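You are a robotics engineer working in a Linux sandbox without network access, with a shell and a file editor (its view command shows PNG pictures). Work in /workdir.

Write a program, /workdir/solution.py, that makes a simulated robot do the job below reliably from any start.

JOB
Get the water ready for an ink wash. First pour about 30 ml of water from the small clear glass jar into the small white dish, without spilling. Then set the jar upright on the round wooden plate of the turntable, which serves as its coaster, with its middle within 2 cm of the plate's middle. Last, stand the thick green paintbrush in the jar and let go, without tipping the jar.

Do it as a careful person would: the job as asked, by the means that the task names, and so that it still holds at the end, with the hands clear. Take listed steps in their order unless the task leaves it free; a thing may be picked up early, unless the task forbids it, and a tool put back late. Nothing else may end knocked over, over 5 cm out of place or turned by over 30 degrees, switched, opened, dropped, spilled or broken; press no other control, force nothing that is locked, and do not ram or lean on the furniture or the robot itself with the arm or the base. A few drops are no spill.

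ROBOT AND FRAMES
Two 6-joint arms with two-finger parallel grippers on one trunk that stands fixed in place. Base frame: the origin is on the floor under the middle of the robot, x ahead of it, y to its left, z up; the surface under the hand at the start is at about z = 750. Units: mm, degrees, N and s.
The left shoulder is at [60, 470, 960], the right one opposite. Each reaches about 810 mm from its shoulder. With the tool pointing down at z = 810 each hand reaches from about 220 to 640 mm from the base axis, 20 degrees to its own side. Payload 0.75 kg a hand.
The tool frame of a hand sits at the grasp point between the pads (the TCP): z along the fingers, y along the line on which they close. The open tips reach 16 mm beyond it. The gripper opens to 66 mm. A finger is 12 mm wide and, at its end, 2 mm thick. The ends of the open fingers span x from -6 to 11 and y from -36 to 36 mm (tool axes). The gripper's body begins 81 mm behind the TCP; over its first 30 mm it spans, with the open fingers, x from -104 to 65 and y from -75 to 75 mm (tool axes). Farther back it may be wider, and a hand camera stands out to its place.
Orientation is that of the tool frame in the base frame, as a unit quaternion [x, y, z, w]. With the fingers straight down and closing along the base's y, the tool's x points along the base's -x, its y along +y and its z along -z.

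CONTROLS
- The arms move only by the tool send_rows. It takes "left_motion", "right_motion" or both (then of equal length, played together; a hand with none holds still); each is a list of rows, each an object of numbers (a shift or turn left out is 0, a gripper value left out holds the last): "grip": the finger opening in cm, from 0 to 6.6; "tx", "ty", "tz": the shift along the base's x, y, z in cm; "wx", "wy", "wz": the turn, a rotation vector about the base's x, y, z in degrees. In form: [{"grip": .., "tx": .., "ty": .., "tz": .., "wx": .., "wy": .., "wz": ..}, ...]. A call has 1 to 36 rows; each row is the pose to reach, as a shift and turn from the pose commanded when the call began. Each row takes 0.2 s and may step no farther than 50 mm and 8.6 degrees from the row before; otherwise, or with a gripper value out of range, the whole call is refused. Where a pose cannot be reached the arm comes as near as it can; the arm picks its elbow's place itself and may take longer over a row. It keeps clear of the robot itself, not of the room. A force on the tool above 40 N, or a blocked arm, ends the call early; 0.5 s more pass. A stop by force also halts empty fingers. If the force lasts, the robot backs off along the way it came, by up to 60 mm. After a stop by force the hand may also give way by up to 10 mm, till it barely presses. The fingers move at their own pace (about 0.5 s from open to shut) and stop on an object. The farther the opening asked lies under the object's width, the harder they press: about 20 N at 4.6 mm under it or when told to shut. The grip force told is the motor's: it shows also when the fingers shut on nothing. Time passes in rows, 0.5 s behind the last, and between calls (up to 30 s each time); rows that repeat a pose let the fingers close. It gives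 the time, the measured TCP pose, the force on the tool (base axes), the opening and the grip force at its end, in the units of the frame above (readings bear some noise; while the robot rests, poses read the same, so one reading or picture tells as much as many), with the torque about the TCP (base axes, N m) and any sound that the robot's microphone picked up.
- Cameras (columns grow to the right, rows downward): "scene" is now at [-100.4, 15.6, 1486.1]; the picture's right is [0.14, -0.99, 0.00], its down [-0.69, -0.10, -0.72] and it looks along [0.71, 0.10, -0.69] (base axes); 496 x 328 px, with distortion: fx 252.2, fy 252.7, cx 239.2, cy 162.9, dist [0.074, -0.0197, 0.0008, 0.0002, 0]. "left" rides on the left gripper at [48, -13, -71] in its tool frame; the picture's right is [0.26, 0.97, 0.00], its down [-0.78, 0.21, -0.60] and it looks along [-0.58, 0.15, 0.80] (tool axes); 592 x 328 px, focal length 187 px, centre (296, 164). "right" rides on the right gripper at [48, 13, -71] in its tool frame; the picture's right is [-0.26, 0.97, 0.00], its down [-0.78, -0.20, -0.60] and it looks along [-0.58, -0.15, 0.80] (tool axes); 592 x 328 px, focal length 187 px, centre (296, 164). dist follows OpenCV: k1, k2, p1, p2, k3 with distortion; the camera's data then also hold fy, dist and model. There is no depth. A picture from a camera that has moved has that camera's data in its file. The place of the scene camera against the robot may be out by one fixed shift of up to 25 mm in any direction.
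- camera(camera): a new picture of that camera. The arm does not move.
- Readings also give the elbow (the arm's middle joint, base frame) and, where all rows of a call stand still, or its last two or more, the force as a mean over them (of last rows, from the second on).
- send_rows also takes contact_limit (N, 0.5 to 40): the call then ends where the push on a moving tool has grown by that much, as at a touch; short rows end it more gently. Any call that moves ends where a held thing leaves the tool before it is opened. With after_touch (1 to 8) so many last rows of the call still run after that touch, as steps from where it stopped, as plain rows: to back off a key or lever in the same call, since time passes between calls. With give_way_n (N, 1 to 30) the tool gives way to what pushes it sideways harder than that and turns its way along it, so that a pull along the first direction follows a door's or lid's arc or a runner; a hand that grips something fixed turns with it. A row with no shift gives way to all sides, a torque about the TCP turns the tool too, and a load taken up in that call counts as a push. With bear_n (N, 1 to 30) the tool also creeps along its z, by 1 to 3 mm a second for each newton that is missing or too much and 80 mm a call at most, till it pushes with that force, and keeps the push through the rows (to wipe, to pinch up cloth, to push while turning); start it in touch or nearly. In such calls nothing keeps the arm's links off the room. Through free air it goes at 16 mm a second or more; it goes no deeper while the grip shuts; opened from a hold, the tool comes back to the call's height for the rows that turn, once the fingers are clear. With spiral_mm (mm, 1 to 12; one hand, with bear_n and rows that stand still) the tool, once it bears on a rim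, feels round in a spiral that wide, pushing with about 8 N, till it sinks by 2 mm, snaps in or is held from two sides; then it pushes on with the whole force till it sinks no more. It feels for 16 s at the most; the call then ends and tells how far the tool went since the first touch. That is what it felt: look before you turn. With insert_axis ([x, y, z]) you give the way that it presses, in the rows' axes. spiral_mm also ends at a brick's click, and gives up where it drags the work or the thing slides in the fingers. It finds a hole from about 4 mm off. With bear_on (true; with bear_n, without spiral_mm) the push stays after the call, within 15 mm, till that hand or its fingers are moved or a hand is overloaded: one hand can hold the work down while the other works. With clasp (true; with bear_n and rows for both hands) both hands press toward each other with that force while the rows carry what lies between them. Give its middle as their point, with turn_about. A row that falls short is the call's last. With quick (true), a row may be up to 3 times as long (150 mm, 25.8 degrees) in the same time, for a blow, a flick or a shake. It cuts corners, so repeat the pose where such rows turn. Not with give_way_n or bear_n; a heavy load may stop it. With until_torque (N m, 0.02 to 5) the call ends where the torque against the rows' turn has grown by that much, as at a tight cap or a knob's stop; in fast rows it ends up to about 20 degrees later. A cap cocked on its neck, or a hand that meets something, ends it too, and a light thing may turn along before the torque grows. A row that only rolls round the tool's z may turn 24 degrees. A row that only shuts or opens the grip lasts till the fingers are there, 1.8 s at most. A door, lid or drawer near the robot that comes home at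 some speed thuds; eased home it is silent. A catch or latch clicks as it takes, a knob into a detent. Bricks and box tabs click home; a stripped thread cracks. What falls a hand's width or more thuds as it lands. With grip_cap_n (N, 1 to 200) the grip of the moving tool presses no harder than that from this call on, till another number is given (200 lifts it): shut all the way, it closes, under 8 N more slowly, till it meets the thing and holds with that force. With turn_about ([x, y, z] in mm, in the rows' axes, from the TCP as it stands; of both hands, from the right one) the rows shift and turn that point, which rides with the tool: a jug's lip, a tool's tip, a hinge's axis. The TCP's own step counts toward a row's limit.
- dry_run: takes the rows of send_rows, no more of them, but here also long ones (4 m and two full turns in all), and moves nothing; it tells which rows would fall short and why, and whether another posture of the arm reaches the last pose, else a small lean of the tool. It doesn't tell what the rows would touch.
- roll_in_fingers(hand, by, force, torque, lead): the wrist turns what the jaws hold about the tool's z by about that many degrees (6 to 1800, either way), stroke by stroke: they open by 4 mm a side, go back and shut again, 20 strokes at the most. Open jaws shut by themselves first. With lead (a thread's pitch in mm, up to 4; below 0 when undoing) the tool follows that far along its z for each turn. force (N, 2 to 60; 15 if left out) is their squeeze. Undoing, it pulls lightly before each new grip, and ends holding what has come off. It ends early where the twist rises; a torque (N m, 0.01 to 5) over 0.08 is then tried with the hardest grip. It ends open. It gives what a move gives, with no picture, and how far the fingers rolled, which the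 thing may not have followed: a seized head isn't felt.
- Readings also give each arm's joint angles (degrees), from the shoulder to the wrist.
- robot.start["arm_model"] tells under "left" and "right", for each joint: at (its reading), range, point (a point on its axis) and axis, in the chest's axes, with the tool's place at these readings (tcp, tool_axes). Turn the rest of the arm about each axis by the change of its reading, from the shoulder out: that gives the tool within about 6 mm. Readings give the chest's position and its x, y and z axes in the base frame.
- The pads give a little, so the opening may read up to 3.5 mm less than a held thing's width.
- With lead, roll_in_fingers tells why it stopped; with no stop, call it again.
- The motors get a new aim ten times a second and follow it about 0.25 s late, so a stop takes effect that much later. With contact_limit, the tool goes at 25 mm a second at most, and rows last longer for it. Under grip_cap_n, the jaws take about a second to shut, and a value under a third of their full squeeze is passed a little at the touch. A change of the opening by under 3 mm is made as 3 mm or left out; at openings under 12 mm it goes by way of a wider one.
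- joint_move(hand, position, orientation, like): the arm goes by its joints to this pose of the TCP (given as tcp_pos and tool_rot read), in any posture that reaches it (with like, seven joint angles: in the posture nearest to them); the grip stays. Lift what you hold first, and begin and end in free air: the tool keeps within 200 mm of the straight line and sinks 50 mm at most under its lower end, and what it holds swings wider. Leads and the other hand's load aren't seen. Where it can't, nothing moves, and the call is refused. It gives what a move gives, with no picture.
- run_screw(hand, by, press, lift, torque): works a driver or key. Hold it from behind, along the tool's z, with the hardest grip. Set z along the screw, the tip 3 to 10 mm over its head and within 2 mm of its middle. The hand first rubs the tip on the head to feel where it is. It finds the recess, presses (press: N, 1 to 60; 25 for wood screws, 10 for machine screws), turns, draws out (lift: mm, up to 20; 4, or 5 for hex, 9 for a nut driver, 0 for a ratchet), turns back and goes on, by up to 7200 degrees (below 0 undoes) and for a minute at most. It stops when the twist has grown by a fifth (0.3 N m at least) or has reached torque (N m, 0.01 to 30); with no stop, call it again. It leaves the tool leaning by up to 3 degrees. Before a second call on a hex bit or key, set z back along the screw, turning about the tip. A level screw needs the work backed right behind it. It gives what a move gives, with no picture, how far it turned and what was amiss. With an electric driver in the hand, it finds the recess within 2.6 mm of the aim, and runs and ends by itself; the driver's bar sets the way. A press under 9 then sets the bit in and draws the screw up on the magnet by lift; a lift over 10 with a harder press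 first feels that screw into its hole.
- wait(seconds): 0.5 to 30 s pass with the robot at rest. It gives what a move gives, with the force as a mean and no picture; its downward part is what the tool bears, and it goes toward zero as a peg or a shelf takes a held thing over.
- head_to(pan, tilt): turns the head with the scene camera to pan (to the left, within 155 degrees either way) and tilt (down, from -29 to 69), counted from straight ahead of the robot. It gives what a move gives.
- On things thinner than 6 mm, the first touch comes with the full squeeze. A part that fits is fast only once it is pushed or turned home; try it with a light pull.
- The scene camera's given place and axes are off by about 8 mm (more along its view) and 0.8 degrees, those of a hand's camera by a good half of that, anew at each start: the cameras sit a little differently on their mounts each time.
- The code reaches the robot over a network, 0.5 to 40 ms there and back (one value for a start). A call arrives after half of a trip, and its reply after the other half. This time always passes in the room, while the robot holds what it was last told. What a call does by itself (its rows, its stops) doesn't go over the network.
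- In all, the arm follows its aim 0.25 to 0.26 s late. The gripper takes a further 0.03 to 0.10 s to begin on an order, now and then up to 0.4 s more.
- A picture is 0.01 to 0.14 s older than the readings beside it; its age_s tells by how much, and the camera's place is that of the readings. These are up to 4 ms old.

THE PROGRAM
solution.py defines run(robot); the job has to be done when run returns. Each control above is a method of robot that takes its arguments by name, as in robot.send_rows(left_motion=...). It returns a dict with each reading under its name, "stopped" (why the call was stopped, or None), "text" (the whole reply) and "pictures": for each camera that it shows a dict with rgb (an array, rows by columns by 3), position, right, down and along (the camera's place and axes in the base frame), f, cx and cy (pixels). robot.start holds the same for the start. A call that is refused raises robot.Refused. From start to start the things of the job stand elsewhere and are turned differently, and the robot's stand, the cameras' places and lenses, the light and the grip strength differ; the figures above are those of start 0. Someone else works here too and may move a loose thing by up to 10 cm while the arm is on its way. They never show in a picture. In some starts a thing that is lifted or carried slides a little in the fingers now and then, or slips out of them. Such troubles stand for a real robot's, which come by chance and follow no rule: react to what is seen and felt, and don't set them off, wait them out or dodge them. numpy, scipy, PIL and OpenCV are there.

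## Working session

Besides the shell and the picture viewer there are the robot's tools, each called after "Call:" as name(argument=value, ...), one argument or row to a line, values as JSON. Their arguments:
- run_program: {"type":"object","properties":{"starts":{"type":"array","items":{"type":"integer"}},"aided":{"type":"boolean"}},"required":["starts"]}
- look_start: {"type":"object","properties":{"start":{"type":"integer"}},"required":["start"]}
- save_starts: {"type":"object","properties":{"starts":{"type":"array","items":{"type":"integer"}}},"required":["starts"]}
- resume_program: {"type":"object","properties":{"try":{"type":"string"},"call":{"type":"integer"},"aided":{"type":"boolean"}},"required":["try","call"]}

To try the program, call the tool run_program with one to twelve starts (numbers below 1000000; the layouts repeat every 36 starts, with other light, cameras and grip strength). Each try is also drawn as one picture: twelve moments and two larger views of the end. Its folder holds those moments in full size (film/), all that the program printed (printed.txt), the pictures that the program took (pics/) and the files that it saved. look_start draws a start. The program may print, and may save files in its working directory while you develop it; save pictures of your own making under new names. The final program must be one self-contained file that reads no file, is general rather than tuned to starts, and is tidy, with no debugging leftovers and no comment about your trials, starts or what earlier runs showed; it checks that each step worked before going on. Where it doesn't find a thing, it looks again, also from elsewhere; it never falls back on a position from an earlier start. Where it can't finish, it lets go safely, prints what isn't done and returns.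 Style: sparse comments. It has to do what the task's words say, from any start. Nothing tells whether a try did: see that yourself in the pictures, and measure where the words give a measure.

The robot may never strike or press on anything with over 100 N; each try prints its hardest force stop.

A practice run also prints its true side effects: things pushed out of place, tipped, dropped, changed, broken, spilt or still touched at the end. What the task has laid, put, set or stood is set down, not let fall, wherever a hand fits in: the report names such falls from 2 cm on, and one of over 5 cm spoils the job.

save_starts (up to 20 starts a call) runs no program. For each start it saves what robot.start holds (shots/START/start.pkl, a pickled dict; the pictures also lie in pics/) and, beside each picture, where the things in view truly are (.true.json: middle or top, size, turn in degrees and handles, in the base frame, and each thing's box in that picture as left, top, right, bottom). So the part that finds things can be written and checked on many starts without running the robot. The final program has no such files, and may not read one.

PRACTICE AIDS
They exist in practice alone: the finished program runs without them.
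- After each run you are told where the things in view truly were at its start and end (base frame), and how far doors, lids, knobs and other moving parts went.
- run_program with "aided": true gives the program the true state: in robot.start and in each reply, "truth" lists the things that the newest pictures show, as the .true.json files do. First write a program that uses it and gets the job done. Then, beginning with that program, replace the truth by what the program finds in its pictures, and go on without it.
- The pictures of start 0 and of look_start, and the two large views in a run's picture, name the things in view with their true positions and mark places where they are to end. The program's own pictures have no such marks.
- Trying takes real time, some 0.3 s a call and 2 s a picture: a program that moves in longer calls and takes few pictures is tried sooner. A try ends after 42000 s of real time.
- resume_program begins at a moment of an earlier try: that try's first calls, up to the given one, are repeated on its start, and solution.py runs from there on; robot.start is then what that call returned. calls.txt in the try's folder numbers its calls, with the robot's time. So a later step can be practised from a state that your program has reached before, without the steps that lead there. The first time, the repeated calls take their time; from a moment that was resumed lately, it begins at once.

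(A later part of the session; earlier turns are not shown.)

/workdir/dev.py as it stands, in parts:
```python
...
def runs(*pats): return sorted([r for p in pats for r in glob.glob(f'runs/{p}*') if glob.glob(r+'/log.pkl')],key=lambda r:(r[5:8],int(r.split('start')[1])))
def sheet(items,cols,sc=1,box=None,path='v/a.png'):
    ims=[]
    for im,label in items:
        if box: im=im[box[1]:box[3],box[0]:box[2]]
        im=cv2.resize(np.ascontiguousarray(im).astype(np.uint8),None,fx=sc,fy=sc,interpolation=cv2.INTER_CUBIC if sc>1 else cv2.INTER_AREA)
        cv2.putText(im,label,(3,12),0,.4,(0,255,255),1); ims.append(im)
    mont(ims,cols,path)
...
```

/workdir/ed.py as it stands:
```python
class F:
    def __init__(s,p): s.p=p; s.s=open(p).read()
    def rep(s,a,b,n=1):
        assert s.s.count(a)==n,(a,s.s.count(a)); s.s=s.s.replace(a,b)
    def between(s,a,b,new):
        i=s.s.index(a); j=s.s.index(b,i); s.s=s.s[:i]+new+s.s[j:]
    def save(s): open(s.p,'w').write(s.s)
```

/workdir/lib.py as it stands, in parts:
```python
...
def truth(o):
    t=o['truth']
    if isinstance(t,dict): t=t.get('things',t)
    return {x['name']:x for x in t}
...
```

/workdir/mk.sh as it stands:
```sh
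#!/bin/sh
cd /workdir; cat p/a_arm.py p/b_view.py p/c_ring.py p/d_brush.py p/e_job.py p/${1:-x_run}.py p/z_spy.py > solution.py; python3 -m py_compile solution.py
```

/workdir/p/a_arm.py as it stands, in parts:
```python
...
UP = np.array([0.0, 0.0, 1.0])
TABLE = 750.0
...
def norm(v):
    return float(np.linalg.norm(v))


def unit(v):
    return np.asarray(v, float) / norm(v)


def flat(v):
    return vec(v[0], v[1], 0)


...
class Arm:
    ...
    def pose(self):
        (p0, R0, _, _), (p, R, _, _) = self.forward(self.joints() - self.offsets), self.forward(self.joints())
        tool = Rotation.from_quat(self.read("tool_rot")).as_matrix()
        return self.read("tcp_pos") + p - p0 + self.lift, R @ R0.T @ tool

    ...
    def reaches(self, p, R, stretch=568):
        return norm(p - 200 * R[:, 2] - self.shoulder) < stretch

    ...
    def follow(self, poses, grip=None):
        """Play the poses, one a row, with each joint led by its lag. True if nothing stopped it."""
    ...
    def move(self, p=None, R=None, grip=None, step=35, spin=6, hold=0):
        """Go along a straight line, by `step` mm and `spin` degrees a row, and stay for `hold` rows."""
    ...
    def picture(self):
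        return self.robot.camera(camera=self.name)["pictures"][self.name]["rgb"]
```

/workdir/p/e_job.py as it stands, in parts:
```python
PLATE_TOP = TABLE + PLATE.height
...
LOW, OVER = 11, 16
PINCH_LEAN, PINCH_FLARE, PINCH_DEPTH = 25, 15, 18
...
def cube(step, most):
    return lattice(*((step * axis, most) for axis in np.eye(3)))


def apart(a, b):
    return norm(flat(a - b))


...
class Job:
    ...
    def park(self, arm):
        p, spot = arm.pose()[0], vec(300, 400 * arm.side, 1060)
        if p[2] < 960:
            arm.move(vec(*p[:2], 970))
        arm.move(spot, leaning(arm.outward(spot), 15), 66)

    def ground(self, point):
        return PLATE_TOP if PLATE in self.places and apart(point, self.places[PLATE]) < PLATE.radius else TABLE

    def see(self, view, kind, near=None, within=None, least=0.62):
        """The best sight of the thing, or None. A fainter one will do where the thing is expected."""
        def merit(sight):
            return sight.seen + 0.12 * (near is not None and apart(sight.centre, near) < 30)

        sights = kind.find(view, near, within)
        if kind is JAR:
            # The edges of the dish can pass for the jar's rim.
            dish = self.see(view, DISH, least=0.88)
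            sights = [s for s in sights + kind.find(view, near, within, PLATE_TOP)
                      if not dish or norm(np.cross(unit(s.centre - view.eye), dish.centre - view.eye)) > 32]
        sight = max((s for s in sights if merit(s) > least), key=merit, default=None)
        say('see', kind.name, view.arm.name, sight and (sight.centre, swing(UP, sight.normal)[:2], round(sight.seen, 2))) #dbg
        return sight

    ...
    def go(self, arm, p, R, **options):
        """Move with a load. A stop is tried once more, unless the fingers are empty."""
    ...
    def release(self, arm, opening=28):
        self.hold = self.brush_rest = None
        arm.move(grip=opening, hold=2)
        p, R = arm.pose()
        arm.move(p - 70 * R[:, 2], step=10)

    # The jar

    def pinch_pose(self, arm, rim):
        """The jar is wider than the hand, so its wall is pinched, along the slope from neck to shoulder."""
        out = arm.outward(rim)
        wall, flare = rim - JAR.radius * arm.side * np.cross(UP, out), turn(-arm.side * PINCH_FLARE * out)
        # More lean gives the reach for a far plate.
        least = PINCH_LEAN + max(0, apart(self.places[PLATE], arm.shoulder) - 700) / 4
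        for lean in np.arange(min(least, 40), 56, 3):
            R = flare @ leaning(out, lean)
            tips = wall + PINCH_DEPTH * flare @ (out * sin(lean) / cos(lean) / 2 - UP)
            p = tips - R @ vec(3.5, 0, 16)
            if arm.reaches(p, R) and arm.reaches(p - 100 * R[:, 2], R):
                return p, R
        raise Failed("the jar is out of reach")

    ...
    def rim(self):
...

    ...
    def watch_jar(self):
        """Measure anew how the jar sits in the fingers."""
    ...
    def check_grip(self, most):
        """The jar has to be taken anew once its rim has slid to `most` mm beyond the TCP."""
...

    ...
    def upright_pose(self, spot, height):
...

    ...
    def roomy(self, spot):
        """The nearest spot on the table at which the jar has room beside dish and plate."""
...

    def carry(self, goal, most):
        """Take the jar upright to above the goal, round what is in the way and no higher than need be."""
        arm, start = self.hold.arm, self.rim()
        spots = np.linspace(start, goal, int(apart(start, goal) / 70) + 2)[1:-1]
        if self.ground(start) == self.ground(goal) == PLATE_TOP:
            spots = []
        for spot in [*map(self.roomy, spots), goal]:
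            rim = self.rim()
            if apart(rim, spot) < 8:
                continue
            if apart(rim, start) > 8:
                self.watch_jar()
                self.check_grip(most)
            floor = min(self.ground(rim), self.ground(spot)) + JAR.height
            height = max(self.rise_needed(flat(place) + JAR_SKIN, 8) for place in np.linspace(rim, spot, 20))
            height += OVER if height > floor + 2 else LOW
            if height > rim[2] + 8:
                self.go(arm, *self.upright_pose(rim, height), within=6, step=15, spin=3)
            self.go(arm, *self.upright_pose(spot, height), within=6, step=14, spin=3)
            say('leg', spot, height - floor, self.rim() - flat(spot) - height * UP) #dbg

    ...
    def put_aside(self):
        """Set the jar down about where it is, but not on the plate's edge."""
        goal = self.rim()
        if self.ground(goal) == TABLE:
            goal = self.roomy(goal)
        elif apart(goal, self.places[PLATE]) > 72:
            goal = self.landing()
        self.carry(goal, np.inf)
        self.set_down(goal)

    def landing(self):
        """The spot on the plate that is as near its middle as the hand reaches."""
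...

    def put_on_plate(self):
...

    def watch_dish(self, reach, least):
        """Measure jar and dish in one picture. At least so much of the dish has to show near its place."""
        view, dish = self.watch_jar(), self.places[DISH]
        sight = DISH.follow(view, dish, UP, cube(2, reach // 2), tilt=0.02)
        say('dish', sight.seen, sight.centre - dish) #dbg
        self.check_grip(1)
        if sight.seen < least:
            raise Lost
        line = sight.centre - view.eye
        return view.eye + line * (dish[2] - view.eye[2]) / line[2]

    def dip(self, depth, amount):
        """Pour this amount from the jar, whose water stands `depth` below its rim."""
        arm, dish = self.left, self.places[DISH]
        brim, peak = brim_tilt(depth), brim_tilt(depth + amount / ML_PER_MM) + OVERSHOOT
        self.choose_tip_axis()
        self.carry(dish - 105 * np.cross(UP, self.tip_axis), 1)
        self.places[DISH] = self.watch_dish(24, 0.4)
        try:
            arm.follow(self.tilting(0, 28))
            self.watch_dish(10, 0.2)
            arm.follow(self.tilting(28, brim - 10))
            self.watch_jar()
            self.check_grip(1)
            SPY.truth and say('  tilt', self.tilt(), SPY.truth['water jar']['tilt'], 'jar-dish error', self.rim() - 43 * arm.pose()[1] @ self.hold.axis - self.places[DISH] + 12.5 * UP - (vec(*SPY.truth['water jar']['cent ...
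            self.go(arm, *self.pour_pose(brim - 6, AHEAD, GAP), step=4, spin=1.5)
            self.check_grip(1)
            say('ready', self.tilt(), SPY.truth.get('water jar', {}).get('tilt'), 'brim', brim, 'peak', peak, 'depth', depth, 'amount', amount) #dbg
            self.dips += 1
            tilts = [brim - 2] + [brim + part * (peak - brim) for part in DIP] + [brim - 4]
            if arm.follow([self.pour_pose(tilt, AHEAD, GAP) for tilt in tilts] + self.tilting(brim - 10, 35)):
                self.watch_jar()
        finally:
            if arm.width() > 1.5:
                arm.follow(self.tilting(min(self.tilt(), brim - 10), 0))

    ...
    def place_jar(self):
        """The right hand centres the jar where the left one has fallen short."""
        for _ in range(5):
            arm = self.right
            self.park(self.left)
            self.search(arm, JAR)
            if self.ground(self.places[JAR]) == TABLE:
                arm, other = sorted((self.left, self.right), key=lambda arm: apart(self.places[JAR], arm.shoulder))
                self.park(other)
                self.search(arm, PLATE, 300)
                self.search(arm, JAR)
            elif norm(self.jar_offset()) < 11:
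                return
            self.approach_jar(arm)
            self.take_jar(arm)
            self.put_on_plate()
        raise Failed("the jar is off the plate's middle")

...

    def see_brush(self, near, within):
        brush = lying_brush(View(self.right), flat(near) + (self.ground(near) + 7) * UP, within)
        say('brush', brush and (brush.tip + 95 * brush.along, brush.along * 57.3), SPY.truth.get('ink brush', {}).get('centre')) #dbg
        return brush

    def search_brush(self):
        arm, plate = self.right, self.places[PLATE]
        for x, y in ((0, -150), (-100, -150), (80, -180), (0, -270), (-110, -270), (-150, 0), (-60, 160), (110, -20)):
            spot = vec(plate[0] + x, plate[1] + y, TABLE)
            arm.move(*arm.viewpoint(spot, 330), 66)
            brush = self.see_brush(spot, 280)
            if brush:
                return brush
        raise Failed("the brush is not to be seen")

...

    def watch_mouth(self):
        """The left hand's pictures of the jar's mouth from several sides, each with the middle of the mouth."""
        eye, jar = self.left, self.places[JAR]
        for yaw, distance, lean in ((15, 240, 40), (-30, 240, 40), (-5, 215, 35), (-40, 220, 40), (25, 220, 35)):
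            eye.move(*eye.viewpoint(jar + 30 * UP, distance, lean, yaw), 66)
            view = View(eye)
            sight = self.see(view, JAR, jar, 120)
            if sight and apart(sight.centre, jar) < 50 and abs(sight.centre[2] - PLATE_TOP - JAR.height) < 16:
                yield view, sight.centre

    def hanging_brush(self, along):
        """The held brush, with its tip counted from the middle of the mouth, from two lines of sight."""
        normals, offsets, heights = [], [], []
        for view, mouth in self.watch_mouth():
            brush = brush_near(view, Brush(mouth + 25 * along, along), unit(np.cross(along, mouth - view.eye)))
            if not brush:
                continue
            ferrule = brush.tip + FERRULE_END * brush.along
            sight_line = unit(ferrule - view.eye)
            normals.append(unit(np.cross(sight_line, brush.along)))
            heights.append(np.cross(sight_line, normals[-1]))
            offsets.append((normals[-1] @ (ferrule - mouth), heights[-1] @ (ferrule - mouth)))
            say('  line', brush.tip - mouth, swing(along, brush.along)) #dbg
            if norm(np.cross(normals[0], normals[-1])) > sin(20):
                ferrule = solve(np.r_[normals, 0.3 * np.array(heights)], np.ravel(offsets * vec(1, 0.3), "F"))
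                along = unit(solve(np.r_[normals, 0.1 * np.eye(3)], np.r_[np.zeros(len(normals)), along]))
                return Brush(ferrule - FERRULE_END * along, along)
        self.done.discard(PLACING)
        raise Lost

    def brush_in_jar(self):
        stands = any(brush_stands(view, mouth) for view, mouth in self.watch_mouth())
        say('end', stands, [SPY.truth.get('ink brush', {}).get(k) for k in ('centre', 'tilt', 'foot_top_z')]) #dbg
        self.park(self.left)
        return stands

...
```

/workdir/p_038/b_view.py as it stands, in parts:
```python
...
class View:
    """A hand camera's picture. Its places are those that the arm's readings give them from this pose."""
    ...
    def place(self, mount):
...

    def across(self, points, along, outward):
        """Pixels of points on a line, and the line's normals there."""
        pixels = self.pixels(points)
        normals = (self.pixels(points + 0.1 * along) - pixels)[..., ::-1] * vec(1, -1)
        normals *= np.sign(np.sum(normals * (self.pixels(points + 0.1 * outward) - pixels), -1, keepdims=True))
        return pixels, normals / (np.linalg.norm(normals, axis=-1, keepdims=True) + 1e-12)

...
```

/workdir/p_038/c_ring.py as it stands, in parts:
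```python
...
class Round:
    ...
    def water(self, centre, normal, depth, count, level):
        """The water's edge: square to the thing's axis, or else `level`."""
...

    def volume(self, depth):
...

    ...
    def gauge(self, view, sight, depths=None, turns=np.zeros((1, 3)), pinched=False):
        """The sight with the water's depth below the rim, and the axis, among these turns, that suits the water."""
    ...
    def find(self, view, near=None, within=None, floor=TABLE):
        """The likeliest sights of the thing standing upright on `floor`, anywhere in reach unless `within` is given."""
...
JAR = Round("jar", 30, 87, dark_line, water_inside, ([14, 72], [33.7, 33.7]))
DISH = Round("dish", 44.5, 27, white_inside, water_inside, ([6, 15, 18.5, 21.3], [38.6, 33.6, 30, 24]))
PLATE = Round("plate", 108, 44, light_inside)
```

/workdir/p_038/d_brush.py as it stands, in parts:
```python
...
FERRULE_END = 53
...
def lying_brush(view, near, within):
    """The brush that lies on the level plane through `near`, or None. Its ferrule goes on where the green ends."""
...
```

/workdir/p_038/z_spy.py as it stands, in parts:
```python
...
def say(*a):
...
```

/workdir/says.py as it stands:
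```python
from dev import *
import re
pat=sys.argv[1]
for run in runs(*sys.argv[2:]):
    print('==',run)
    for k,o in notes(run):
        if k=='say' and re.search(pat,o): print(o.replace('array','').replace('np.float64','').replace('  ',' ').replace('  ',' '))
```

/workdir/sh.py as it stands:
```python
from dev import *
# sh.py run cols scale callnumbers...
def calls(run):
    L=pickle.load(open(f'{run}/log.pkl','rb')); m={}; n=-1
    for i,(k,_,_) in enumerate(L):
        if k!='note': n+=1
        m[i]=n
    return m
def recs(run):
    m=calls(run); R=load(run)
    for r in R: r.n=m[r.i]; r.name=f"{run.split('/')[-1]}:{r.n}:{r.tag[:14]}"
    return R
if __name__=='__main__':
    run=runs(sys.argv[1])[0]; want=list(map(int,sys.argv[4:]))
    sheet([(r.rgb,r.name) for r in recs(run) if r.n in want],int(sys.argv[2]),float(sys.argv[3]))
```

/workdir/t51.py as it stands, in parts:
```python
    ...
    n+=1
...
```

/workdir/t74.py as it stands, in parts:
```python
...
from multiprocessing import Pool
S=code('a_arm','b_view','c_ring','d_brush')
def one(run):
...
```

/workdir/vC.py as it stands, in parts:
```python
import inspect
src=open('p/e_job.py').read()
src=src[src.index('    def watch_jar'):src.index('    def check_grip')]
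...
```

```bash
cd /workdir && sed -i "s/'d_brush')/'d_brush','e_job')/" t74.py && time python3 t74.py 038 039 040
```

```text
196 old ok 166 new ok 186
038_start319 96 brus [-18.4  -5.1  -4.9] [-18.4  -5.1  -4.9] 0.8958333333333334 False 92
038_start319 98 brus [-19.5  -9.5   0. ] [-19.5  -9.5   0.1] 0.9270833333333334 False 92
038_start319 100 brus [-18.1  -5.9  -3.2] [-18.1  -5.9  -3.2] 0.9583333333333334 False 92
038_start319 102 brus [-19.6  -8.9   2.5] [-19.6  -8.8   2.5] 0.9479166666666666 False 92
038_start319 104 brus [-19.5  -2.8  -5.1] [-19.5  -2.8  -5.1] 0.9895833333333334 False 92
039_start58 121 brus [ 1.7  4.  -1.7] [ 1.8  3.9 -1.8] 0.8645833333333334 False 92
039_start58 123 brus [1.8 7.7 1. ] [1.8 7.7 1. ] 1.0 False 92
039_start58 125 brus [ 1.6  7.8 -3.8] [ 1.6  7.8 -3.8] 0.9895833333333334 False 92
039_start58 127 brus [3.6 8.1 0.6] [3.7 8.4 0.7] 0.75 False 92
039_start58 129 brus [ 0.2  8.5 -0.8] [ 0.1  8.5 -0.7] 0.8541666666666666 False 92
039_start58 159 brus [ 1.1  6.1 -1. ] [ 1.2  6.  -1. ] 0.875 False 92
039_start58 161 brus [1.4 6.4 1.1] [1.4 6.4 1.1] 0.9895833333333334 False 92
039_start58 163 brus [2.5 7.8 1.4] [2.5 7.8 1.3] 0.9791666666666666 False 92
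039_start58 165 brus [2.7 7.6 0.8] [2.7 7.1 0.6] 0.71875 False 92
039_start58 167 brus [ 1.8  8.9 -1.2] [ 1.8  8.9 -1.2] 0.8125 False 92
039_start77 167 brus [] [27.6 22.2 -1.8] 0.5625 False 92
039_start77 169 brus [22.7 26.4 -2.9] [22.7 26.5 -2.8] 0.8229166666666666 False 92
039_start77 171 brus [24.4 26.6 -1. ] [24.4 26.7 -1. ] 0.8020833333333334 False 92
039_start77 173 brus [22.2 25.  -3.4] [22.2 25.  -3.4] 0.8645833333333334 False 92
039_start77 175 brus [26.  25.8  2.6] [26.  25.8  2.6] 0.7395833333333334 False 92
039_start77 200 hang False [27.8 23.8 -1.8] 0.5625 False 10
039_start77 218 brus False [24.5 27.2  1.9] 0.4791666666666667 True 31
039_start77 220 brus False [23.7 27.  -3.3] 0.5625 True 31
039_start77 222 brus False [25.1 26.7 -1.4] 0.7291666666666666 True 31
039_start77 224 brus False [22.1 26.2 -2.5] 0.5833333333333334 True 31
039_start77 226 brus [] [25.9 26.   2.4] 0.5416666666666666 True 31
039_start77 229 brus [] None None None 31
039_start77 231 brus False [19.3 41.5  9.1] 0.6041666666666666 True 31
039_start103 133 brus [-17.7  -4.   -8.4] [-17.7  -4.   -8.4] 0.8645833333333334 False 92
039_start103 135 brus [-18.5  -8.4  -2.5] [-18.5  -8.4  -2.5] 0.9791666666666666 False 92
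039_start103 137 brus [-18.8  -6.   -6.2] [-18.7  -6.   -6.2] 0.9583333333333334 False 92
039_start103 139 brus [-18.4  -9.2  -1.8] [-18.4  -9.2  -1.8] 0.9583333333333334 False 92
039_start103 141 brus [-19.6  -3.   -7.8] [-19.7  -2.9  -7.7] 0.875 False 92
039_start103 166 brus [-17.6  -3.9  -8.6] [-17.6  -3.9  -8.6] 0.8645833333333334 False 92
039_start103 168 brus [-18.1  -8.9  -2.9] [-18.1  -8.9  -2.9] 0.9791666666666666 False 92
039_start103 170 brus [-18.3  -5.5  -6.1] [-18.3  -5.5  -6.1] 0.9583333333333334 False 92
039_start103 172 brus [-18.5  -8.7  -1.4] [-18.5  -8.7  -1.4] 0.96875 False 92
039_start103 174 brus [-19.3  -3.1  -7.3] [-19.3  -3.1  -7.3] 0.8958333333333334 False 92
039_start109 140 brus False [-7.2 -4.1 -3.4] 0.75 True 31
039_start109 142 brus [-2.9 -5.7 -2.3] [-2.9 -5.7 -2.3] 0.8645833333333334 False 31
040_start10 142 brus False [ 3.   5.8 -2.6] 0.7395833333333334 True 31
040_start10 144 brus [ 0.1  5.  -8.9] [ 0.   5.1 -8.8] 0.71875 False 31
040_start20 471 brus [] None None None 31
040_start20 473 brus False [ 8.2 -0.1 -6.6] 0.5625 False 31
040_start77 152 hang False [28.3 21.4 -1.7] 0.5833333333333334 False 9
040_start77 160 hang False [25.1 26.9  2.4] 0.6875 False 9
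040_start77 173 brus False [20.4 29.8  5.3] 0.4375 True 31
040_start77 175 brus False [20.9 26.7 -1.6] 0.59375 True 31
040_start77 177 brus False [23.3 27.3 -3. ] 0.5729166666666666 True 31
040_start77 179 brus False [21.1 23.1 -3. ] 0.625 True 31
040_start77 181 brus [] [24.9 26.2  2.8] 0.4895833333333333 True 31
040_start77 184 brus False None None None 31
040_start77 186 brus False [21.  28.  -1.8] 0.5729166666666666 True 31
040_start77 188 brus [] [27.  22.  -5.7] 0.59375 True 31
040_start77 190 brus False [20.9 22.6 -3.1] 0.59375 True 31
040_start77 192 brus False [25.2 26.6  2.8] 0.5208333333333334 True 31
040_start77 217 brus [] None None None 32
040_start77 219 brus False [21.5 25.8 -2.9] 0.53125 True 32
040_start77 221 brus [] [ 13.8  -7.3 -12.3] 0.3333333333333333 False 32
040_start77 223 brus [] [16.  43.9  4.1] 0.4895833333333333 True 32
040_start77 225 brus [] [ 41.  -13.8  12.5] 0.46875 False 32
real	0m29.164s
user	0m53.719s
sys	0m1.345s
```

```bash
cd /workdir && python3 t72.py 040; python3 t51.py 040_start307 88 96; python3 says.py 'plate|down|put' 040_start307 | cut -c1-150
```

```text
040_start10
    l q3 48 S 575 lean 38 z 12.0 short 58.00 seen 0.56 put  [[439.0, -98.0, 839.0], 1]
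    r q3 91 S 465 lean 18 z 3.0 short 0.00 seen 0.49 put  [[468.0, -150.0, 839.0], 0]
040_start20
    l q3 46 S 577 lean 40 z 14.0 short 56.00 seen 0.59 put  [[445.0, -106.0, 839.0], 1]
    r q3 95 S 452 lean 26 z 13.0 short 0.00 seen 0.35 put  [[470.0, -149.0, 839.0], 0]
040_start28
    l q3 27 S 600 lean 27 z 15.0 short 68.00 seen 0.56 put  [[484.0, -48.0, 840.0], 1]
    r q3 75 S 514 lean 27 z 10.0 short 0.00 seen 0.56 put  [[517.0, -100.0, 839.0], 0]
040_start29
    l q3 45 S 579 lean 30 z 14.0 short 20.00 seen 0.64 put  [[492.0, -37.0, 840.0], 2]
    r q3 58 S 556 lean 26 z 15.0 short 0.00 seen 0.42 put  [[521.0, -50.0, 839.0], 0]
040_start32
040_start33
    l q3 44 S 580 lean 32 z 13.0 short 48.00 seen 0.47 put  [[397.0, -109.0, 839.0], 1]
    r q3 108 S 402 lean 33 z 12.0 short 0.00 seen 0.42 put  [[420.0, -152.0, 839.0], 0]
040_start77
    l q3 42 S 585 lean 37 z 9.0 short 64.00 seen 0.61 put  [[481.0, -68.0, 841.0], 3]
    r q3 71 S 524 lean 28 z 11.0 short 0.00 seen 0.42 put  [[522.0, -101.0, 839.0], 0]
040_start81
040_start87
    l q3 45 S 579 lean 36 z 16.0 short 60.00 seen 0.59 put  [[440.0, -95.0, 839.0], 0]
    r q3 96 S 446 lean 31 z 14.0 short 0.00 seen 0.47 put  [[469.0, -148.0, 839.0], 0]
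040_start109
    l q3 44 S 581 lean 26 z 15.0 short 48.00 seen 0.68 put  [[443.0, -57.0, 839.0], 0]
    r q3 86 S 482 lean 28 z 10.0 short 0.00 seen 0.52 put  [[468.0, -99.0, 839.0], 0]
040_start303
    l q3 17 S 605 lean 26 z 40.0 short 68.00 seen 0.61 put  [[422.0, -93.0, 839.0], 0] put  [[462.0, -136.0, 842.0], 7]
    r q3 96 S 448 lean 29 z 12.0 short 0.00 seen 0.47 put  [[472.0, -150.0, 839.0], 0]
040_start307
    l q3 29 S 599 lean 30 z 5.0 short 36.00 seen 0.31 put  [[507.0, -31.0, 841.0], 1]
    r q3 59 S 554 lean 28 z 10.0 short 0.00 seen 0.52 put  [[521.0, -49.0, 839.0], 1]
88 go<carry 11 cmd [ -12.5 -143.   -25.9] [  1.5   2.4 -11.9] p [484.5 -47.4 894.8] q [45.  59.7  0.  28.9 20.5 68.7  1.2] jar [503.0, -27.0, 844.0] 2 100.0 -90.0
    [89] plate 0.31 [ 6.1 -8.2  1.7] [-0.9  1.9 39.3] short 36.00
90 touch_down<set_d 3 cmd [ 1.8 -1.5 -3.4] [-0.3 -0.6 -0.2] p [486.8 -49.6 891.9] q [45.  61.   0.  27.1 20.4 68.8  1. ] jar [506.0, -29.0, 842.0] 2 100.0 -90.0
91 touch_down<set_d 3 cmd [ 0.5 -0.4 -4. ] [ 0. -0.  0.] p [487.3 -50.4 892.6] q [45.1 61.1  0.  26.8 20.5 68.7  0.9] jar [506.0, -30.0, 843.0] 1 100.0 -90.0
92 touch_down<set_d 3 cmd [ 0.5 -0.4 -4. ] [ 0. -0.  0.] p [487.9 -51.4 890.2] q [45.1 61.2  0.  27.1 20.6 68.   0.6] jar [507.0, -31.0, 841.0] 1 100.0 -90.0
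    [92] down [ 16.5 -13.4   6.6] 5.15
    [92] put [[507.0, -31.0, 841.0], 1]
93 release<set_down 3 cmd [0. 0. 0.] [0. 0. 0.] p [487.3 -51.6 889.2] q [45.1 61.3  0.  27.2 20.8 68.   0.4] jar [506.0, -31.0, 839.0] 0 100.0 -90.0
94 release<set_down 7 cmd [-5.3 35.3 82.7] [-1.  -0.4  0.1] p [487.1 -45.5 900. ] q [44.7 58.6  0.  30.2 21.  67.7  0.2] jar [506.0, -31.0, 839.0] 0 100.0 -90.0
95 search<gauge_dis 14 cmd [-17.  455.4  96. ] [18.4 -1.2 39.9] p [472.8 402.6 991.2] q [  7.8   2.4   0.  102.    3.6  59.5   3.3] jar [512.0, -29.0, 839.0] 0 98.0 -92.0
== runs/040_start307
[3] see plate left None
[5] see plate left (([521.4, -61.3, 814.2]), ([-4.5, 0.7]), (0.8))
[7] see plate left (([511.4, -60.8, 802.9]), ([-4.6, 0.5]), (0.83))
[40] down [-1.4 -1.1 1.8] 6.49
[40] put [[530.0, 284.0, 795.0], 2]
[46] see plate left (([524.4, -34.9, 795. ]), ([-1.6, -1.7]), (0.74))
[48] see plate left (([523.3, -34.8, 795.8]), ([-1.1, -1.6]), (0.76))
[89] plate 0.31 [ 6.1 -8.2 1.7] [-0.9 1.9 39.3] short 36.00
[92] down [ 16.5 -13.4 6.6] 5.15
[92] put [[507.0, -31.0, 841.0], 1]
[106] see plate right (([523.9, -53.3, 798.9]), ([-0.1, 0.2]), (0.81))
[121] plate 0.52 [ 6.9 -0.5 -0.1] [ 0.5 0.1 35.9] short 0.00
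[128] down [1.3 0.1 0.5] 4.83
[128] put [[521.0, -49.0, 839.0], 1]
[137] see plate right (([525.1, -52.9, 798. ]), ([-0. , -0.5]), (0.77))
[155] down [-0.8 -1.5 -6.4] 3.46
[181] see plate right (([523.8, -50.7, 794. ]), ([0.3, 0.2]), (0.86))
```

```bash
cd /workdir && python3 says.py 'held|plate |leg|down|put|slid|RECOV' 040_start303 | cut -c1-200 | awk -F'[][]' '$2>=20 && $2<=95'; python3 t51.py 040_start303 48 62;  python3 t51.py 040_start303 80 94
```

```text
[25] held 0.38 [ -3.5 26.7 -12.4] axis [-27.1 -13. -48.8] tilt 6.47 w 6.10 wet 0.66 44.44 true [[400.0, 95.0, 794.0], 0]
[28] held 0.38 [-4.4 25.9 -6.9] axis [-29.3 -14.6 -47.1] tilt 2.69 w 6.10 wet 0.75 41.12 true [[400.0, 94.0, 805.0], 1]
[29] leg [435.3 137.3 824. ] 11.00 [-1.1 0.7 -1.9]
[30] held 0.47 [-4.6 25.8 -7.3] axis [-28.9 -15.1 -47.1] tilt 0.59 w 6.10 wet 0.68 42.11 true [[436.0, 135.0, 803.0], 2]
[31] leg [472.8 175.7 800.5] 11.00 [-0.2 -2.1 -0.3]
[32] held 0.45 [-4.5 26.7 -6.2] axis [-26.3 -13.7 -49. ] tilt 3.42 w 5.70 wet 0.57 41.53 true [[476.0, 168.0, 803.0], 3]
[33] leg [510.3 214.1 777. ] 11.00 [-0.6 -0. 0.9]
[34] held 0.56 [-4. 26.9 -7.2] axis [-26.9 -12.8 -49. ] tilt 1.07 w 5.30 wet 0.54 39.53 true [[511.0, 210.0, 805.0], 1]
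[36] held 0.52 [-4.2 26.9 -6.2] axis [-24.7 -13.3 -50. ] tilt 27.34 w 5.30 wet 0.69 43.77 true [[524.0, 229.0, 812.0], 27]
[38] held 0.56 [-3.6 26.1 -6.5] axis [-24.7 -13.3 -50. ] tilt 43.18 w 5.30 wet 0 None true [[529.0, 234.0, 818.0], 43]
[41] held 0.57 [-4.1 26.3 -7.1] axis [-23.2 -14.4 -50.4] tilt 34.20 w 5.30 wet 0.51 48.50 true [[525.0, 232.0, 814.0], 35]
[43] leg [498.2 149.6 836.5] 11.00 [ 0.4 0.5 -0.3]
[44] held 0.63 [-3.5 26.2 -7.1] axis [-24. -14. -50.1] tilt 1.44 w 5.30 wet 0.53 47.16 true [[500.0, 145.0, 804.0], 2]
[45] leg [483.1 90.8 825.9] 11.00 [ 0.4 0.6 -1.4]
[46] held 0.66 [-3.4 27.1 -5.5] axis [-23.1 -11.7 -51.1] tilt 2.30 w 4.90 wet 0.49 46.78 true [[486.0, 86.0, 802.0], 3]
[47] leg [468. 32.1 815.3] 11.00 [ 0.3 0.3 -1.9]
[48] held 0.63 [-2.4 27.3 -4.4] axis [-21.3 -10.4 -52.2] tilt 2.28 w 4.90 wet 0.53 47.10 true [[470.0, 28.0, 802.0], 2]
[49] leg [444.1 17.2 804.6] 11.00 [ 1.4 -1.1 -0. ]
[50] held 0.63 [-1.9 27.5 -2.4] axis [-19.7 -8. -53.2] tilt 3.35 w 4.60 wet 0.61 46.35 true [[447.0, 11.0, 803.0], 2]
[52] leg [437.9 -85.4 794. ] 61.00 [-2.8 4.8 26.1]
[53] held 0.64 [-1.9 27.9 -2.2] axis [-20.2 -8.7 -52.9] tilt 2.44 w 4.20 wet 0.57 46.76 true [[436.0, -81.0, 879.0], 2]
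[53] plate 0.61 [ -4.8 -14.9 -1.7] [-2. 7.1 40.5] short 68.00
[54] leg [434.1 -99.7 794. ] 12.00 [-10.9 13. -12.2]
[56] down [-11.7 7.6 -0.1] 7.00
[56] put [[422.0, -93.0, 839.0], 0]
[70] see plate right (([ 470.7, -156.7, 798.9]), ([-0.8, 0.8]), (0.69))
[82] held 0.54 [ -3.7 -26.6 -4.9] axis [-26. 14.3 -49. ] tilt 3.13 w 4.60 wet 0.59 41.13 true [[421.0, -89.0, 839.0], 1]
[86] held 0.66 [ 0.3 -27. 2.2] axis [-23.5 11.5 -51. ] tilt 3.84 w 4.60 wet 0.59 45.25 true [[413.0, -83.0, 840.0], 3]
[86] slid too far
[86] RECOVER [' File "solution.py", line 775, in check_grip', ' raise Lost'] ['attempt', 'work', 'place_jar', 'take_jar', 'check_grip']
[89] leg [ 473.8 -153.6 794. ] 12.00 [-0.4 2.5 0.9]
[93] down [-3.1 6.1 7.4] 6.47
[93] put [[462.0, -136.0, 842.0], 7]
49 go<carry 3 cmd [-22.3 -18.3  28.7] [ 0.4 -1.5 -3.1] p [425.9  -5.7 852.3] q [49.  40.9  0.  72.1 15.2 43.5 -4. ] jar [447.0, 11.0, 803.0] 2 -1.0 -90.0
51 go<carry 4 cmd [-1.9  0.9 50.7] [ 3.2 -0.4 -0.4] p [426.8  -6.9 901.2] q [49.7 39.1  0.  64.6 10.1 54.7  0.2] jar [449.0, 13.0, 853.0] 1 -2.0 -90.0
52 go<carry 8 cmd [-16.5 -92.8   7.4] [-1.1 -0.7 -5.9] p [ 411.8 -101.5  929.6] q [55.9 61.5  0.  17.4  8.5 76.1  4.4] jar [436.0, -81.0, 879.0] 2 -7.0 -90.0
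    [53] plate 0.61 [ -4.8 -14.9  -1.7] [-2.   7.1 40.5] short 68.00
54 go<carry 3 cmd [-12.1  -4.8 -55.8] [ 3.1  3.1 -1.6] p [ 399.4 -107.4  886.8] q [56.8 65.1  0.  17.8  9.5 75.2  4. ] jar [423.0, -87.0, 839.0] 1 -9.0 -89.0
55 touch_down<set_d 3 cmd [ 0.4 -0.5 -4. ] [-0. -0.  0.] p [ 398.8 -109.6  886.9] q [56.9 66.   0.  16.1  9.6 75.7  3.9] jar [422.0, -89.0, 839.0] 0 -9.0 -87.0
56 touch_down<set_d 3 cmd [ 2.1 -3.2  3.7] [-1.  -0.7  0. ] p [ 398.6 -112.8  887. ] q [57.1 66.3  0.  15.6  9.8 75.1  4. ] jar [422.0, -93.0, 839.0] 0 -8.0 -85.0
    [56] down [-11.7   7.6  -0.1] 7.00
    [56] put [[422.0, -93.0, 839.0], 0]
57 release<set_down 3 cmd [0. 0. 0.] [0. 0. 0.] p [ 399.2 -112.2  882.2] q [57.  66.9  0.  15.2  9.6 75.3  4. ] jar [422.0, -93.0, 839.0] 0 -8.0 -85.0
58 release<set_down 7 cmd [-3.8 30.8 84.8] [-0.7 -0.5  0.3] p [398.7 -83.4 944.4] q [55.6 52.7  0.  31.2  9.8 74.   2.6] jar [424.0, -90.0, 839.0] 0 -9.0 -87.0
59 search<gauge_dis 12 cmd [ 75.7 409.6  40.4] [10.9 -1.1 38. ] p [ 476.5  324.3 1005. ] q [19.   5.3  0.  95.8  0.8 61.5  2.7] jar [424.0, -90.0, 839.0] 0 -9.0 -87.0
61 search<gauge_dis 4 cmd [  52.3  -13.5 -110.4] [-0.1  1.7  0.8] p [519.7 314.8 902. ] q [18.1 20.   0.  95.2  1.9 48.7  1.8] jar [424.0, -90.0, 839.0] 0 -9.0 -87.0
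81 take_jar<place_j 5 cmd [0. 0. 0.] [0. 0. 0.] p [404.  -72.1 887.2] q [ 43.2  24.8   0.   94.4  26.1  38.7 -13. ] jar [421.0, -89.0, 839.0] 1 -9.0 -87.0
83 go<take_jar 3 cmd [ 2.8  3.5 18.8] [ 0.6 -0.5  0.2] p [403.9 -71.7 895.1] q [ 43.1  24.3   0.   93.4  25.3  40.5 -11.8] jar [421.0, -89.0, 847.0] 1 -9.0 -87.0
84 go<take_jar 1 cmd [-0.3 -0.6  4.2] [-0. -0.  0.] p [404.3 -70.8 903.4] q [ 43.2  23.5   0.   93.1  24.9  41.  -11.5] jar [412.0, -84.0, 843.0] 9 -15.0 -87.0
85 go<take_jar 1 cmd [ -6.1  -6.1 -33.3] [-2.   2.4 -0. ] p [398.6 -69.3 898.9] q [ 43.6  23.3   0.   94.6  26.4  39.5 -13.1] jar [413.0, -83.0, 840.0] 3 -5.0 -91.0
87 go<carry 2 cmd [ 4.6  4.3 36.6] [-1.1 -4.7  0.8] p [402.8 -74.3 906.2] q [44.4 22.9  0.  92.6 18.7 42.1 -7.8] jar [414.0, -84.0, 844.0] 11 -4.0 -91.0
88 go<carry 1 cmd [-8.9  1.9 -6.3] [0.6 0.5 0.6] p [398.1 -71.4 905.5] q [44.8 22.6  0.  93.5 19.8 41.  -8.6] jar [411.0, -81.0, 844.0] 10 -3.0 -90.0
89 go<carry 6 cmd [ 60.8 -56.3   7.7] [ 0.7 -0.5 -9. ] p [ 453.1 -126.7  907.5] q [36.1 22.   0.  94.2 20.6 40.5 -9.1] jar [463.0, -136.0, 846.0] 13 -12.0 -90.0
90 go<touch_down 1 cmd [ -0.9  -4.7 -25.3] [-2.4  2.  -0.3] p [ 453.7 -129.   905.8] q [36.1 22.2  0.  94.  19.7 40.9 -8.6] jar [464.0, -139.0, 844.0] 12 -12.0 -90.0
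91 touch_down<set_d 3 cmd [ -4.3  -2.4 -10.3] [-0.2  0.6  0. ] p [ 451.5 -125.7  903.6] q [36.5 22.2  0.  94.6 20.2 39.7 -8.7] jar [463.0, -137.0, 843.0] 10 -12.0 -90.0
92 touch_down<set_d 3 cmd [-0.  -0.1 -4. ] [-0. -0. -0.] p [ 451.6 -125.   902.8] q [36.5 22.2  0.  94.8 20.4 39.1 -8.7] jar [463.0, -137.0, 843.0] 9 -13.0 -90.0
93 touch_down<set_d 3 cmd [-0.  -0.1 -4. ] [-0. -0. -0.] p [ 450.5 -123.1  901.7] q [36.8 22.2  0.  95.3 20.8 38.3 -9.1] jar [462.0, -136.0, 842.0] 7 -12.0 -90.0
    [93] down [-3.1  6.1  7.4] 6.47
    [93] put [[462.0, -136.0, 842.0], 7]
94 release<set_down 3 cmd [0. 0. 0.] [0. 0. 0.] p [ 449.4 -128.6  891. ] q [36.4 23.   0.  95.9 20.6 38.3 -9.2] jar [460.0, -136.0, 839.0] 0 -11.0 -90.0
```

```bash
cd /workdir && cat > /tmp/e3.py <<'EOF'
from ed import F
f=F('p/b_view.py')
f.rep('''    def across(self, points''','''    def beside(self, point, other):
        """How far the other point lies from the line of sight through this one."""
        return norm(np.cross(unit(point - self.eye), other - self.eye))

    def across(self, points''')
f.save()
f=F('p/e_job.py')
f.rep('''            sights = [s for s in sights + kind.find(view, near, within, PLATE_TOP)
                      if not dish or norm(np.cross(unit(s.centre - view.eye), dish.centre - view.eye)) > 32]
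''','''            sights += kind.find(view, near, within, PLATE_TOP)
            sights = [s for s in sights if not dish or view.beside(s.centre, dish.centre) > 32]
''')
f.rep('''        p, R = arm.pose()
        arm.move(p - 70 * R[:, 2], step=10)
''','''        p, R = arm.pose()
        for _ in range(3):
            if arm.move(p - 70 * R[:, 2], step=10):
                break
''')
f.rep('''        # More lean gives the reach for a far plate.
        least = PINCH_LEAN + max(0, apart(self.places[PLATE], arm.shoulder) - 700) / 4
        for lean in np.arange(min(least, 40), 56, 3):
''','''        # More lean gives the reach for a far plate, but shows the rim more nearly edge on.
        least = PINCH_LEAN + np.interp(apart(self.places[PLATE], arm.shoulder), (705, 735), (0, 5))
        for lean in np.arange(least, 56, 2):
''')
f.rep('''            height += OVER if height > floor + 2 else LOW
            if height > rim[2] + 8:
                self.go(arm, *self.upright_pose(rim, height), within=6, step=15, spin=3)
            self.go(arm, *self.upright_pose(spot, height), within=6, step=14, spin=3)
''','''            room, step = (OVER, 22) if height > floor + 2 else (LOW, 14)
            height += room
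            if not arm.reaches(*self.upright_pose(spot, height), 598):
                raise Lost
            if height > rim[2] + 8:
                self.go(arm, *self.upright_pose(rim, height), within=6, step=step, spin=3)
            self.go(arm, *self.upright_pose(spot, height), within=6, step=step, spin=3)
''')
f.rep('''        if self.ground(goal) == TABLE:
            goal = self.roomy(goal)
        elif apart(goal, self.places[PLATE]) > 72:
            goal = self.landing()
''','''        if apart(goal, self.places[PLATE]) > 85:
            goal = self.roomy(goal)
''')
f.rep('''                arm, other = sorted((self.left, self.right), key=lambda arm: apart(self.places[JAR], arm.shoulder))
                self.park(other)
''','''                if apart(self.places[JAR], arm.shoulder) > 640:
                    self.park(arm)
                    arm = self.left
''')
f.between('    def see_brush(','    def search_brush(','''    def see_brush(self, near, within):
        """The lying brush, or None. One that shows through the jar may be standing in it, and does not count."""
        view, jar = View(self.right), self.places[JAR] - 35 * UP
        brush = lying_brush(view, flat(near) + (self.ground(near) + 7) * UP, within)
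        say('brush', brush and (brush.tip + 95 * brush.along, brush.along * 57.3), SPY.truth.get('ink brush', {}).get('centre')) #dbg
        if brush and min(view.beside(brush.tip + place * brush.along, jar) for place in (FERRULE_END, 190)) > 45:
            return brush
        return None

''')
f.rep('def watch_mouth(self):','def watch_mouth(self, least):')
f.rep('''            sight = self.see(view, JAR, jar, 120)
            if sight and apart(sight.centre, jar) < 50 and abs(sight.centre[2] - PLATE_TOP - JAR.height) < 16:
                yield view, sight.centre
''','''            sights = [s for s in JAR.find(view, jar, 70, PLATE_TOP)
                      if s.seen > least and apart(s.centre, jar) < 55 and abs(s.centre[2] - jar[2]) < 16]
            say('mouth', [(s.centre - jar, round(s.seen, 2)) for s in sights]) #dbg
            if sights:
                yield view, max(sights, key=lambda s: s.seen).centre
''')
f.rep('''        for view, mouth in self.watch_mouth():
''','''        for view, mouth in self.watch_mouth(0.55):
''')
f.rep('in self.watch_mouth())','in self.watch_mouth(0.4))')
f.save()
EOF
PYTHONPATH=. python3 /tmp/e3.py; sed -n '/def place_jar/,/# The brush/p' p/e_job.py; grep -n "places\[JAR\] =" p/e_job.py
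```

```text
    def place_jar(self):
        """The right hand centres the jar where the left one has fallen short."""
        for _ in range(5):
            arm = self.right
            self.park(self.left)
            self.search(arm, JAR)
            if self.ground(self.places[JAR]) == TABLE:
                if apart(self.places[JAR], arm.shoulder) > 640:
                    self.park(arm)
                    arm = self.left
                self.search(arm, PLATE, 300)
                self.search(arm, JAR)
            elif norm(self.jar_offset()) < 11:
                return
            self.approach_jar(arm)
            self.take_jar(arm)
            self.put_on_plate()
        raise Failed("the jar is off the plate's middle")

    # The brush
314:        self.places[JAR] = self.rim()
643:                self.places[JAR] = self.rim()
```

```bash
cd /workdir && rm -f v/a.png; python3 - <<'EOF'
from sh import *
it=[]
for run in runs('040')[:]:
    R=recs(run); i=[k for k,r in enumerate(R) if r.tag.startswith('watch_jar<dip')]
    if not i: continue
    j=[k for k,r in enumerate(R) if r.tag.startswith('watch_jar<watch_dish') and k<i[-1]]
    it+=[(R[k].rgb,R[k].name) for k in (j[-2],i[-1],i[-1]+1)]
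sheet(it[:12],3,1)
EOF
```

```text
(no output)
```

View /workdir/v/a.png

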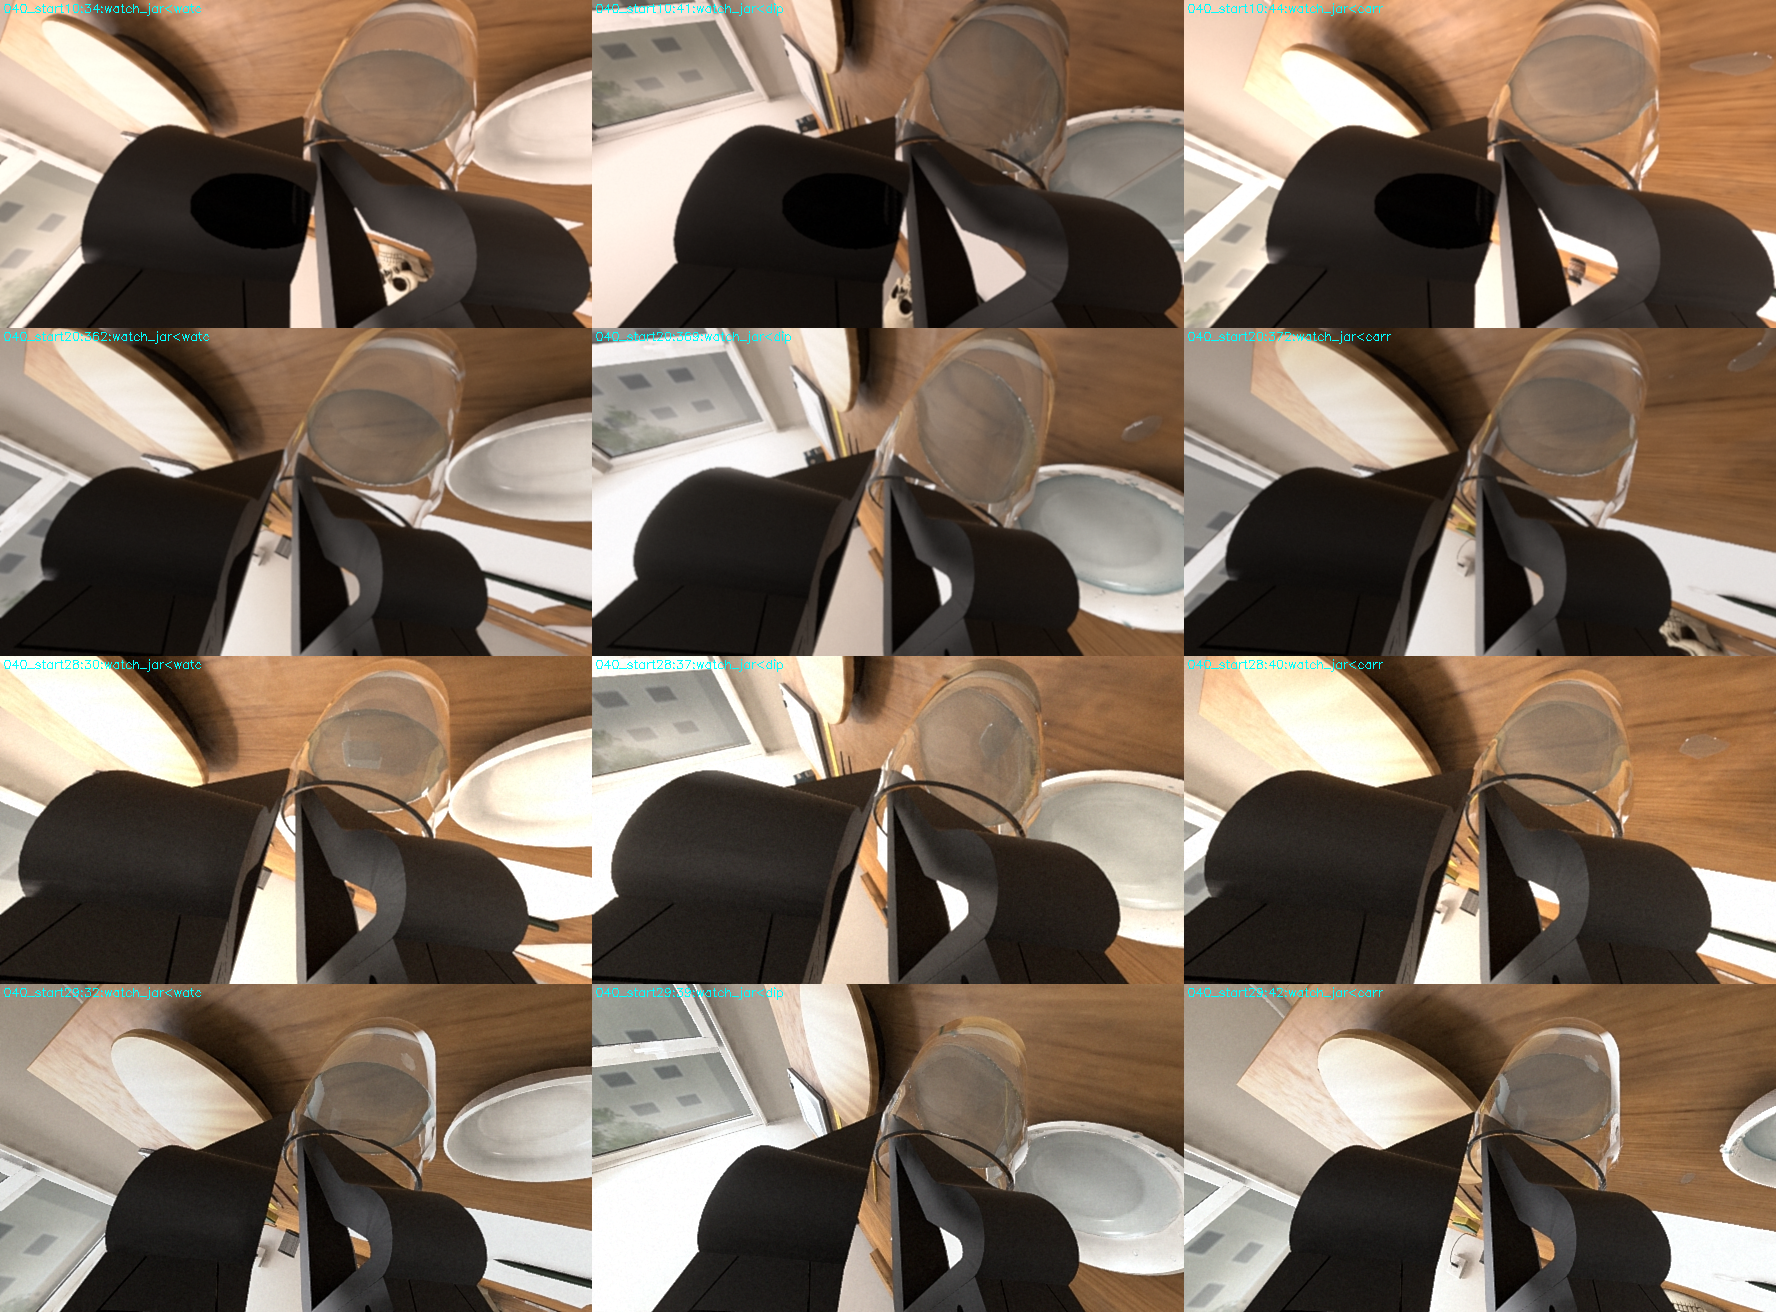

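```bash
cd /workdir && cat > /tmp/e4.py <<'EOF'
from ed import F
f=F('p/e_job.py')
f.between('    def watch_dish(','    def dip(','''    def watch_dish(self, reach, least):
        """Measure jar and dish in one picture. At least so much of the dish has to show near its place."""
        view = self.watch_jar()
        sight = DISH.follow(view, self.places[DISH], UP, cube(2, reach // 2), tilt=0.02)
        say('dish', sight.seen, sight.centre - self.places[DISH]) #dbg
        if sight.seen < least:
            raise Lost
        return view, sight

''')
f.rep('''        self.places[DISH] = self.watch_dish(24, 0.4)
        try:
''','''        view, sight = self.watch_dish(24, 0.4)
        line = sight.centre - view.eye
        self.places[DISH] = view.eye + line * (dish[2] - view.eye[2]) / line[2]
        self.check_grip(1)
        try:
''')
f.rep('''            self.watch_dish(10, 0.2)
''','''            self.watch_dish(10, 0.2)
            self.check_grip(1)
''')
f.rep('''            self.put_on_plate()
        print(''','''            water = DISH.gauge(*self.watch_dish(16, 0)); say('EARLY', water.seen, water.wet, water.depth, DISH.volume(water.depth)) #dbg
            self.put_on_plate()
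        print(''')
f.save()
EOF
PYTHONPATH=. python3 /tmp/e4.py; ./mk.sh
```

```text
(no output)
```

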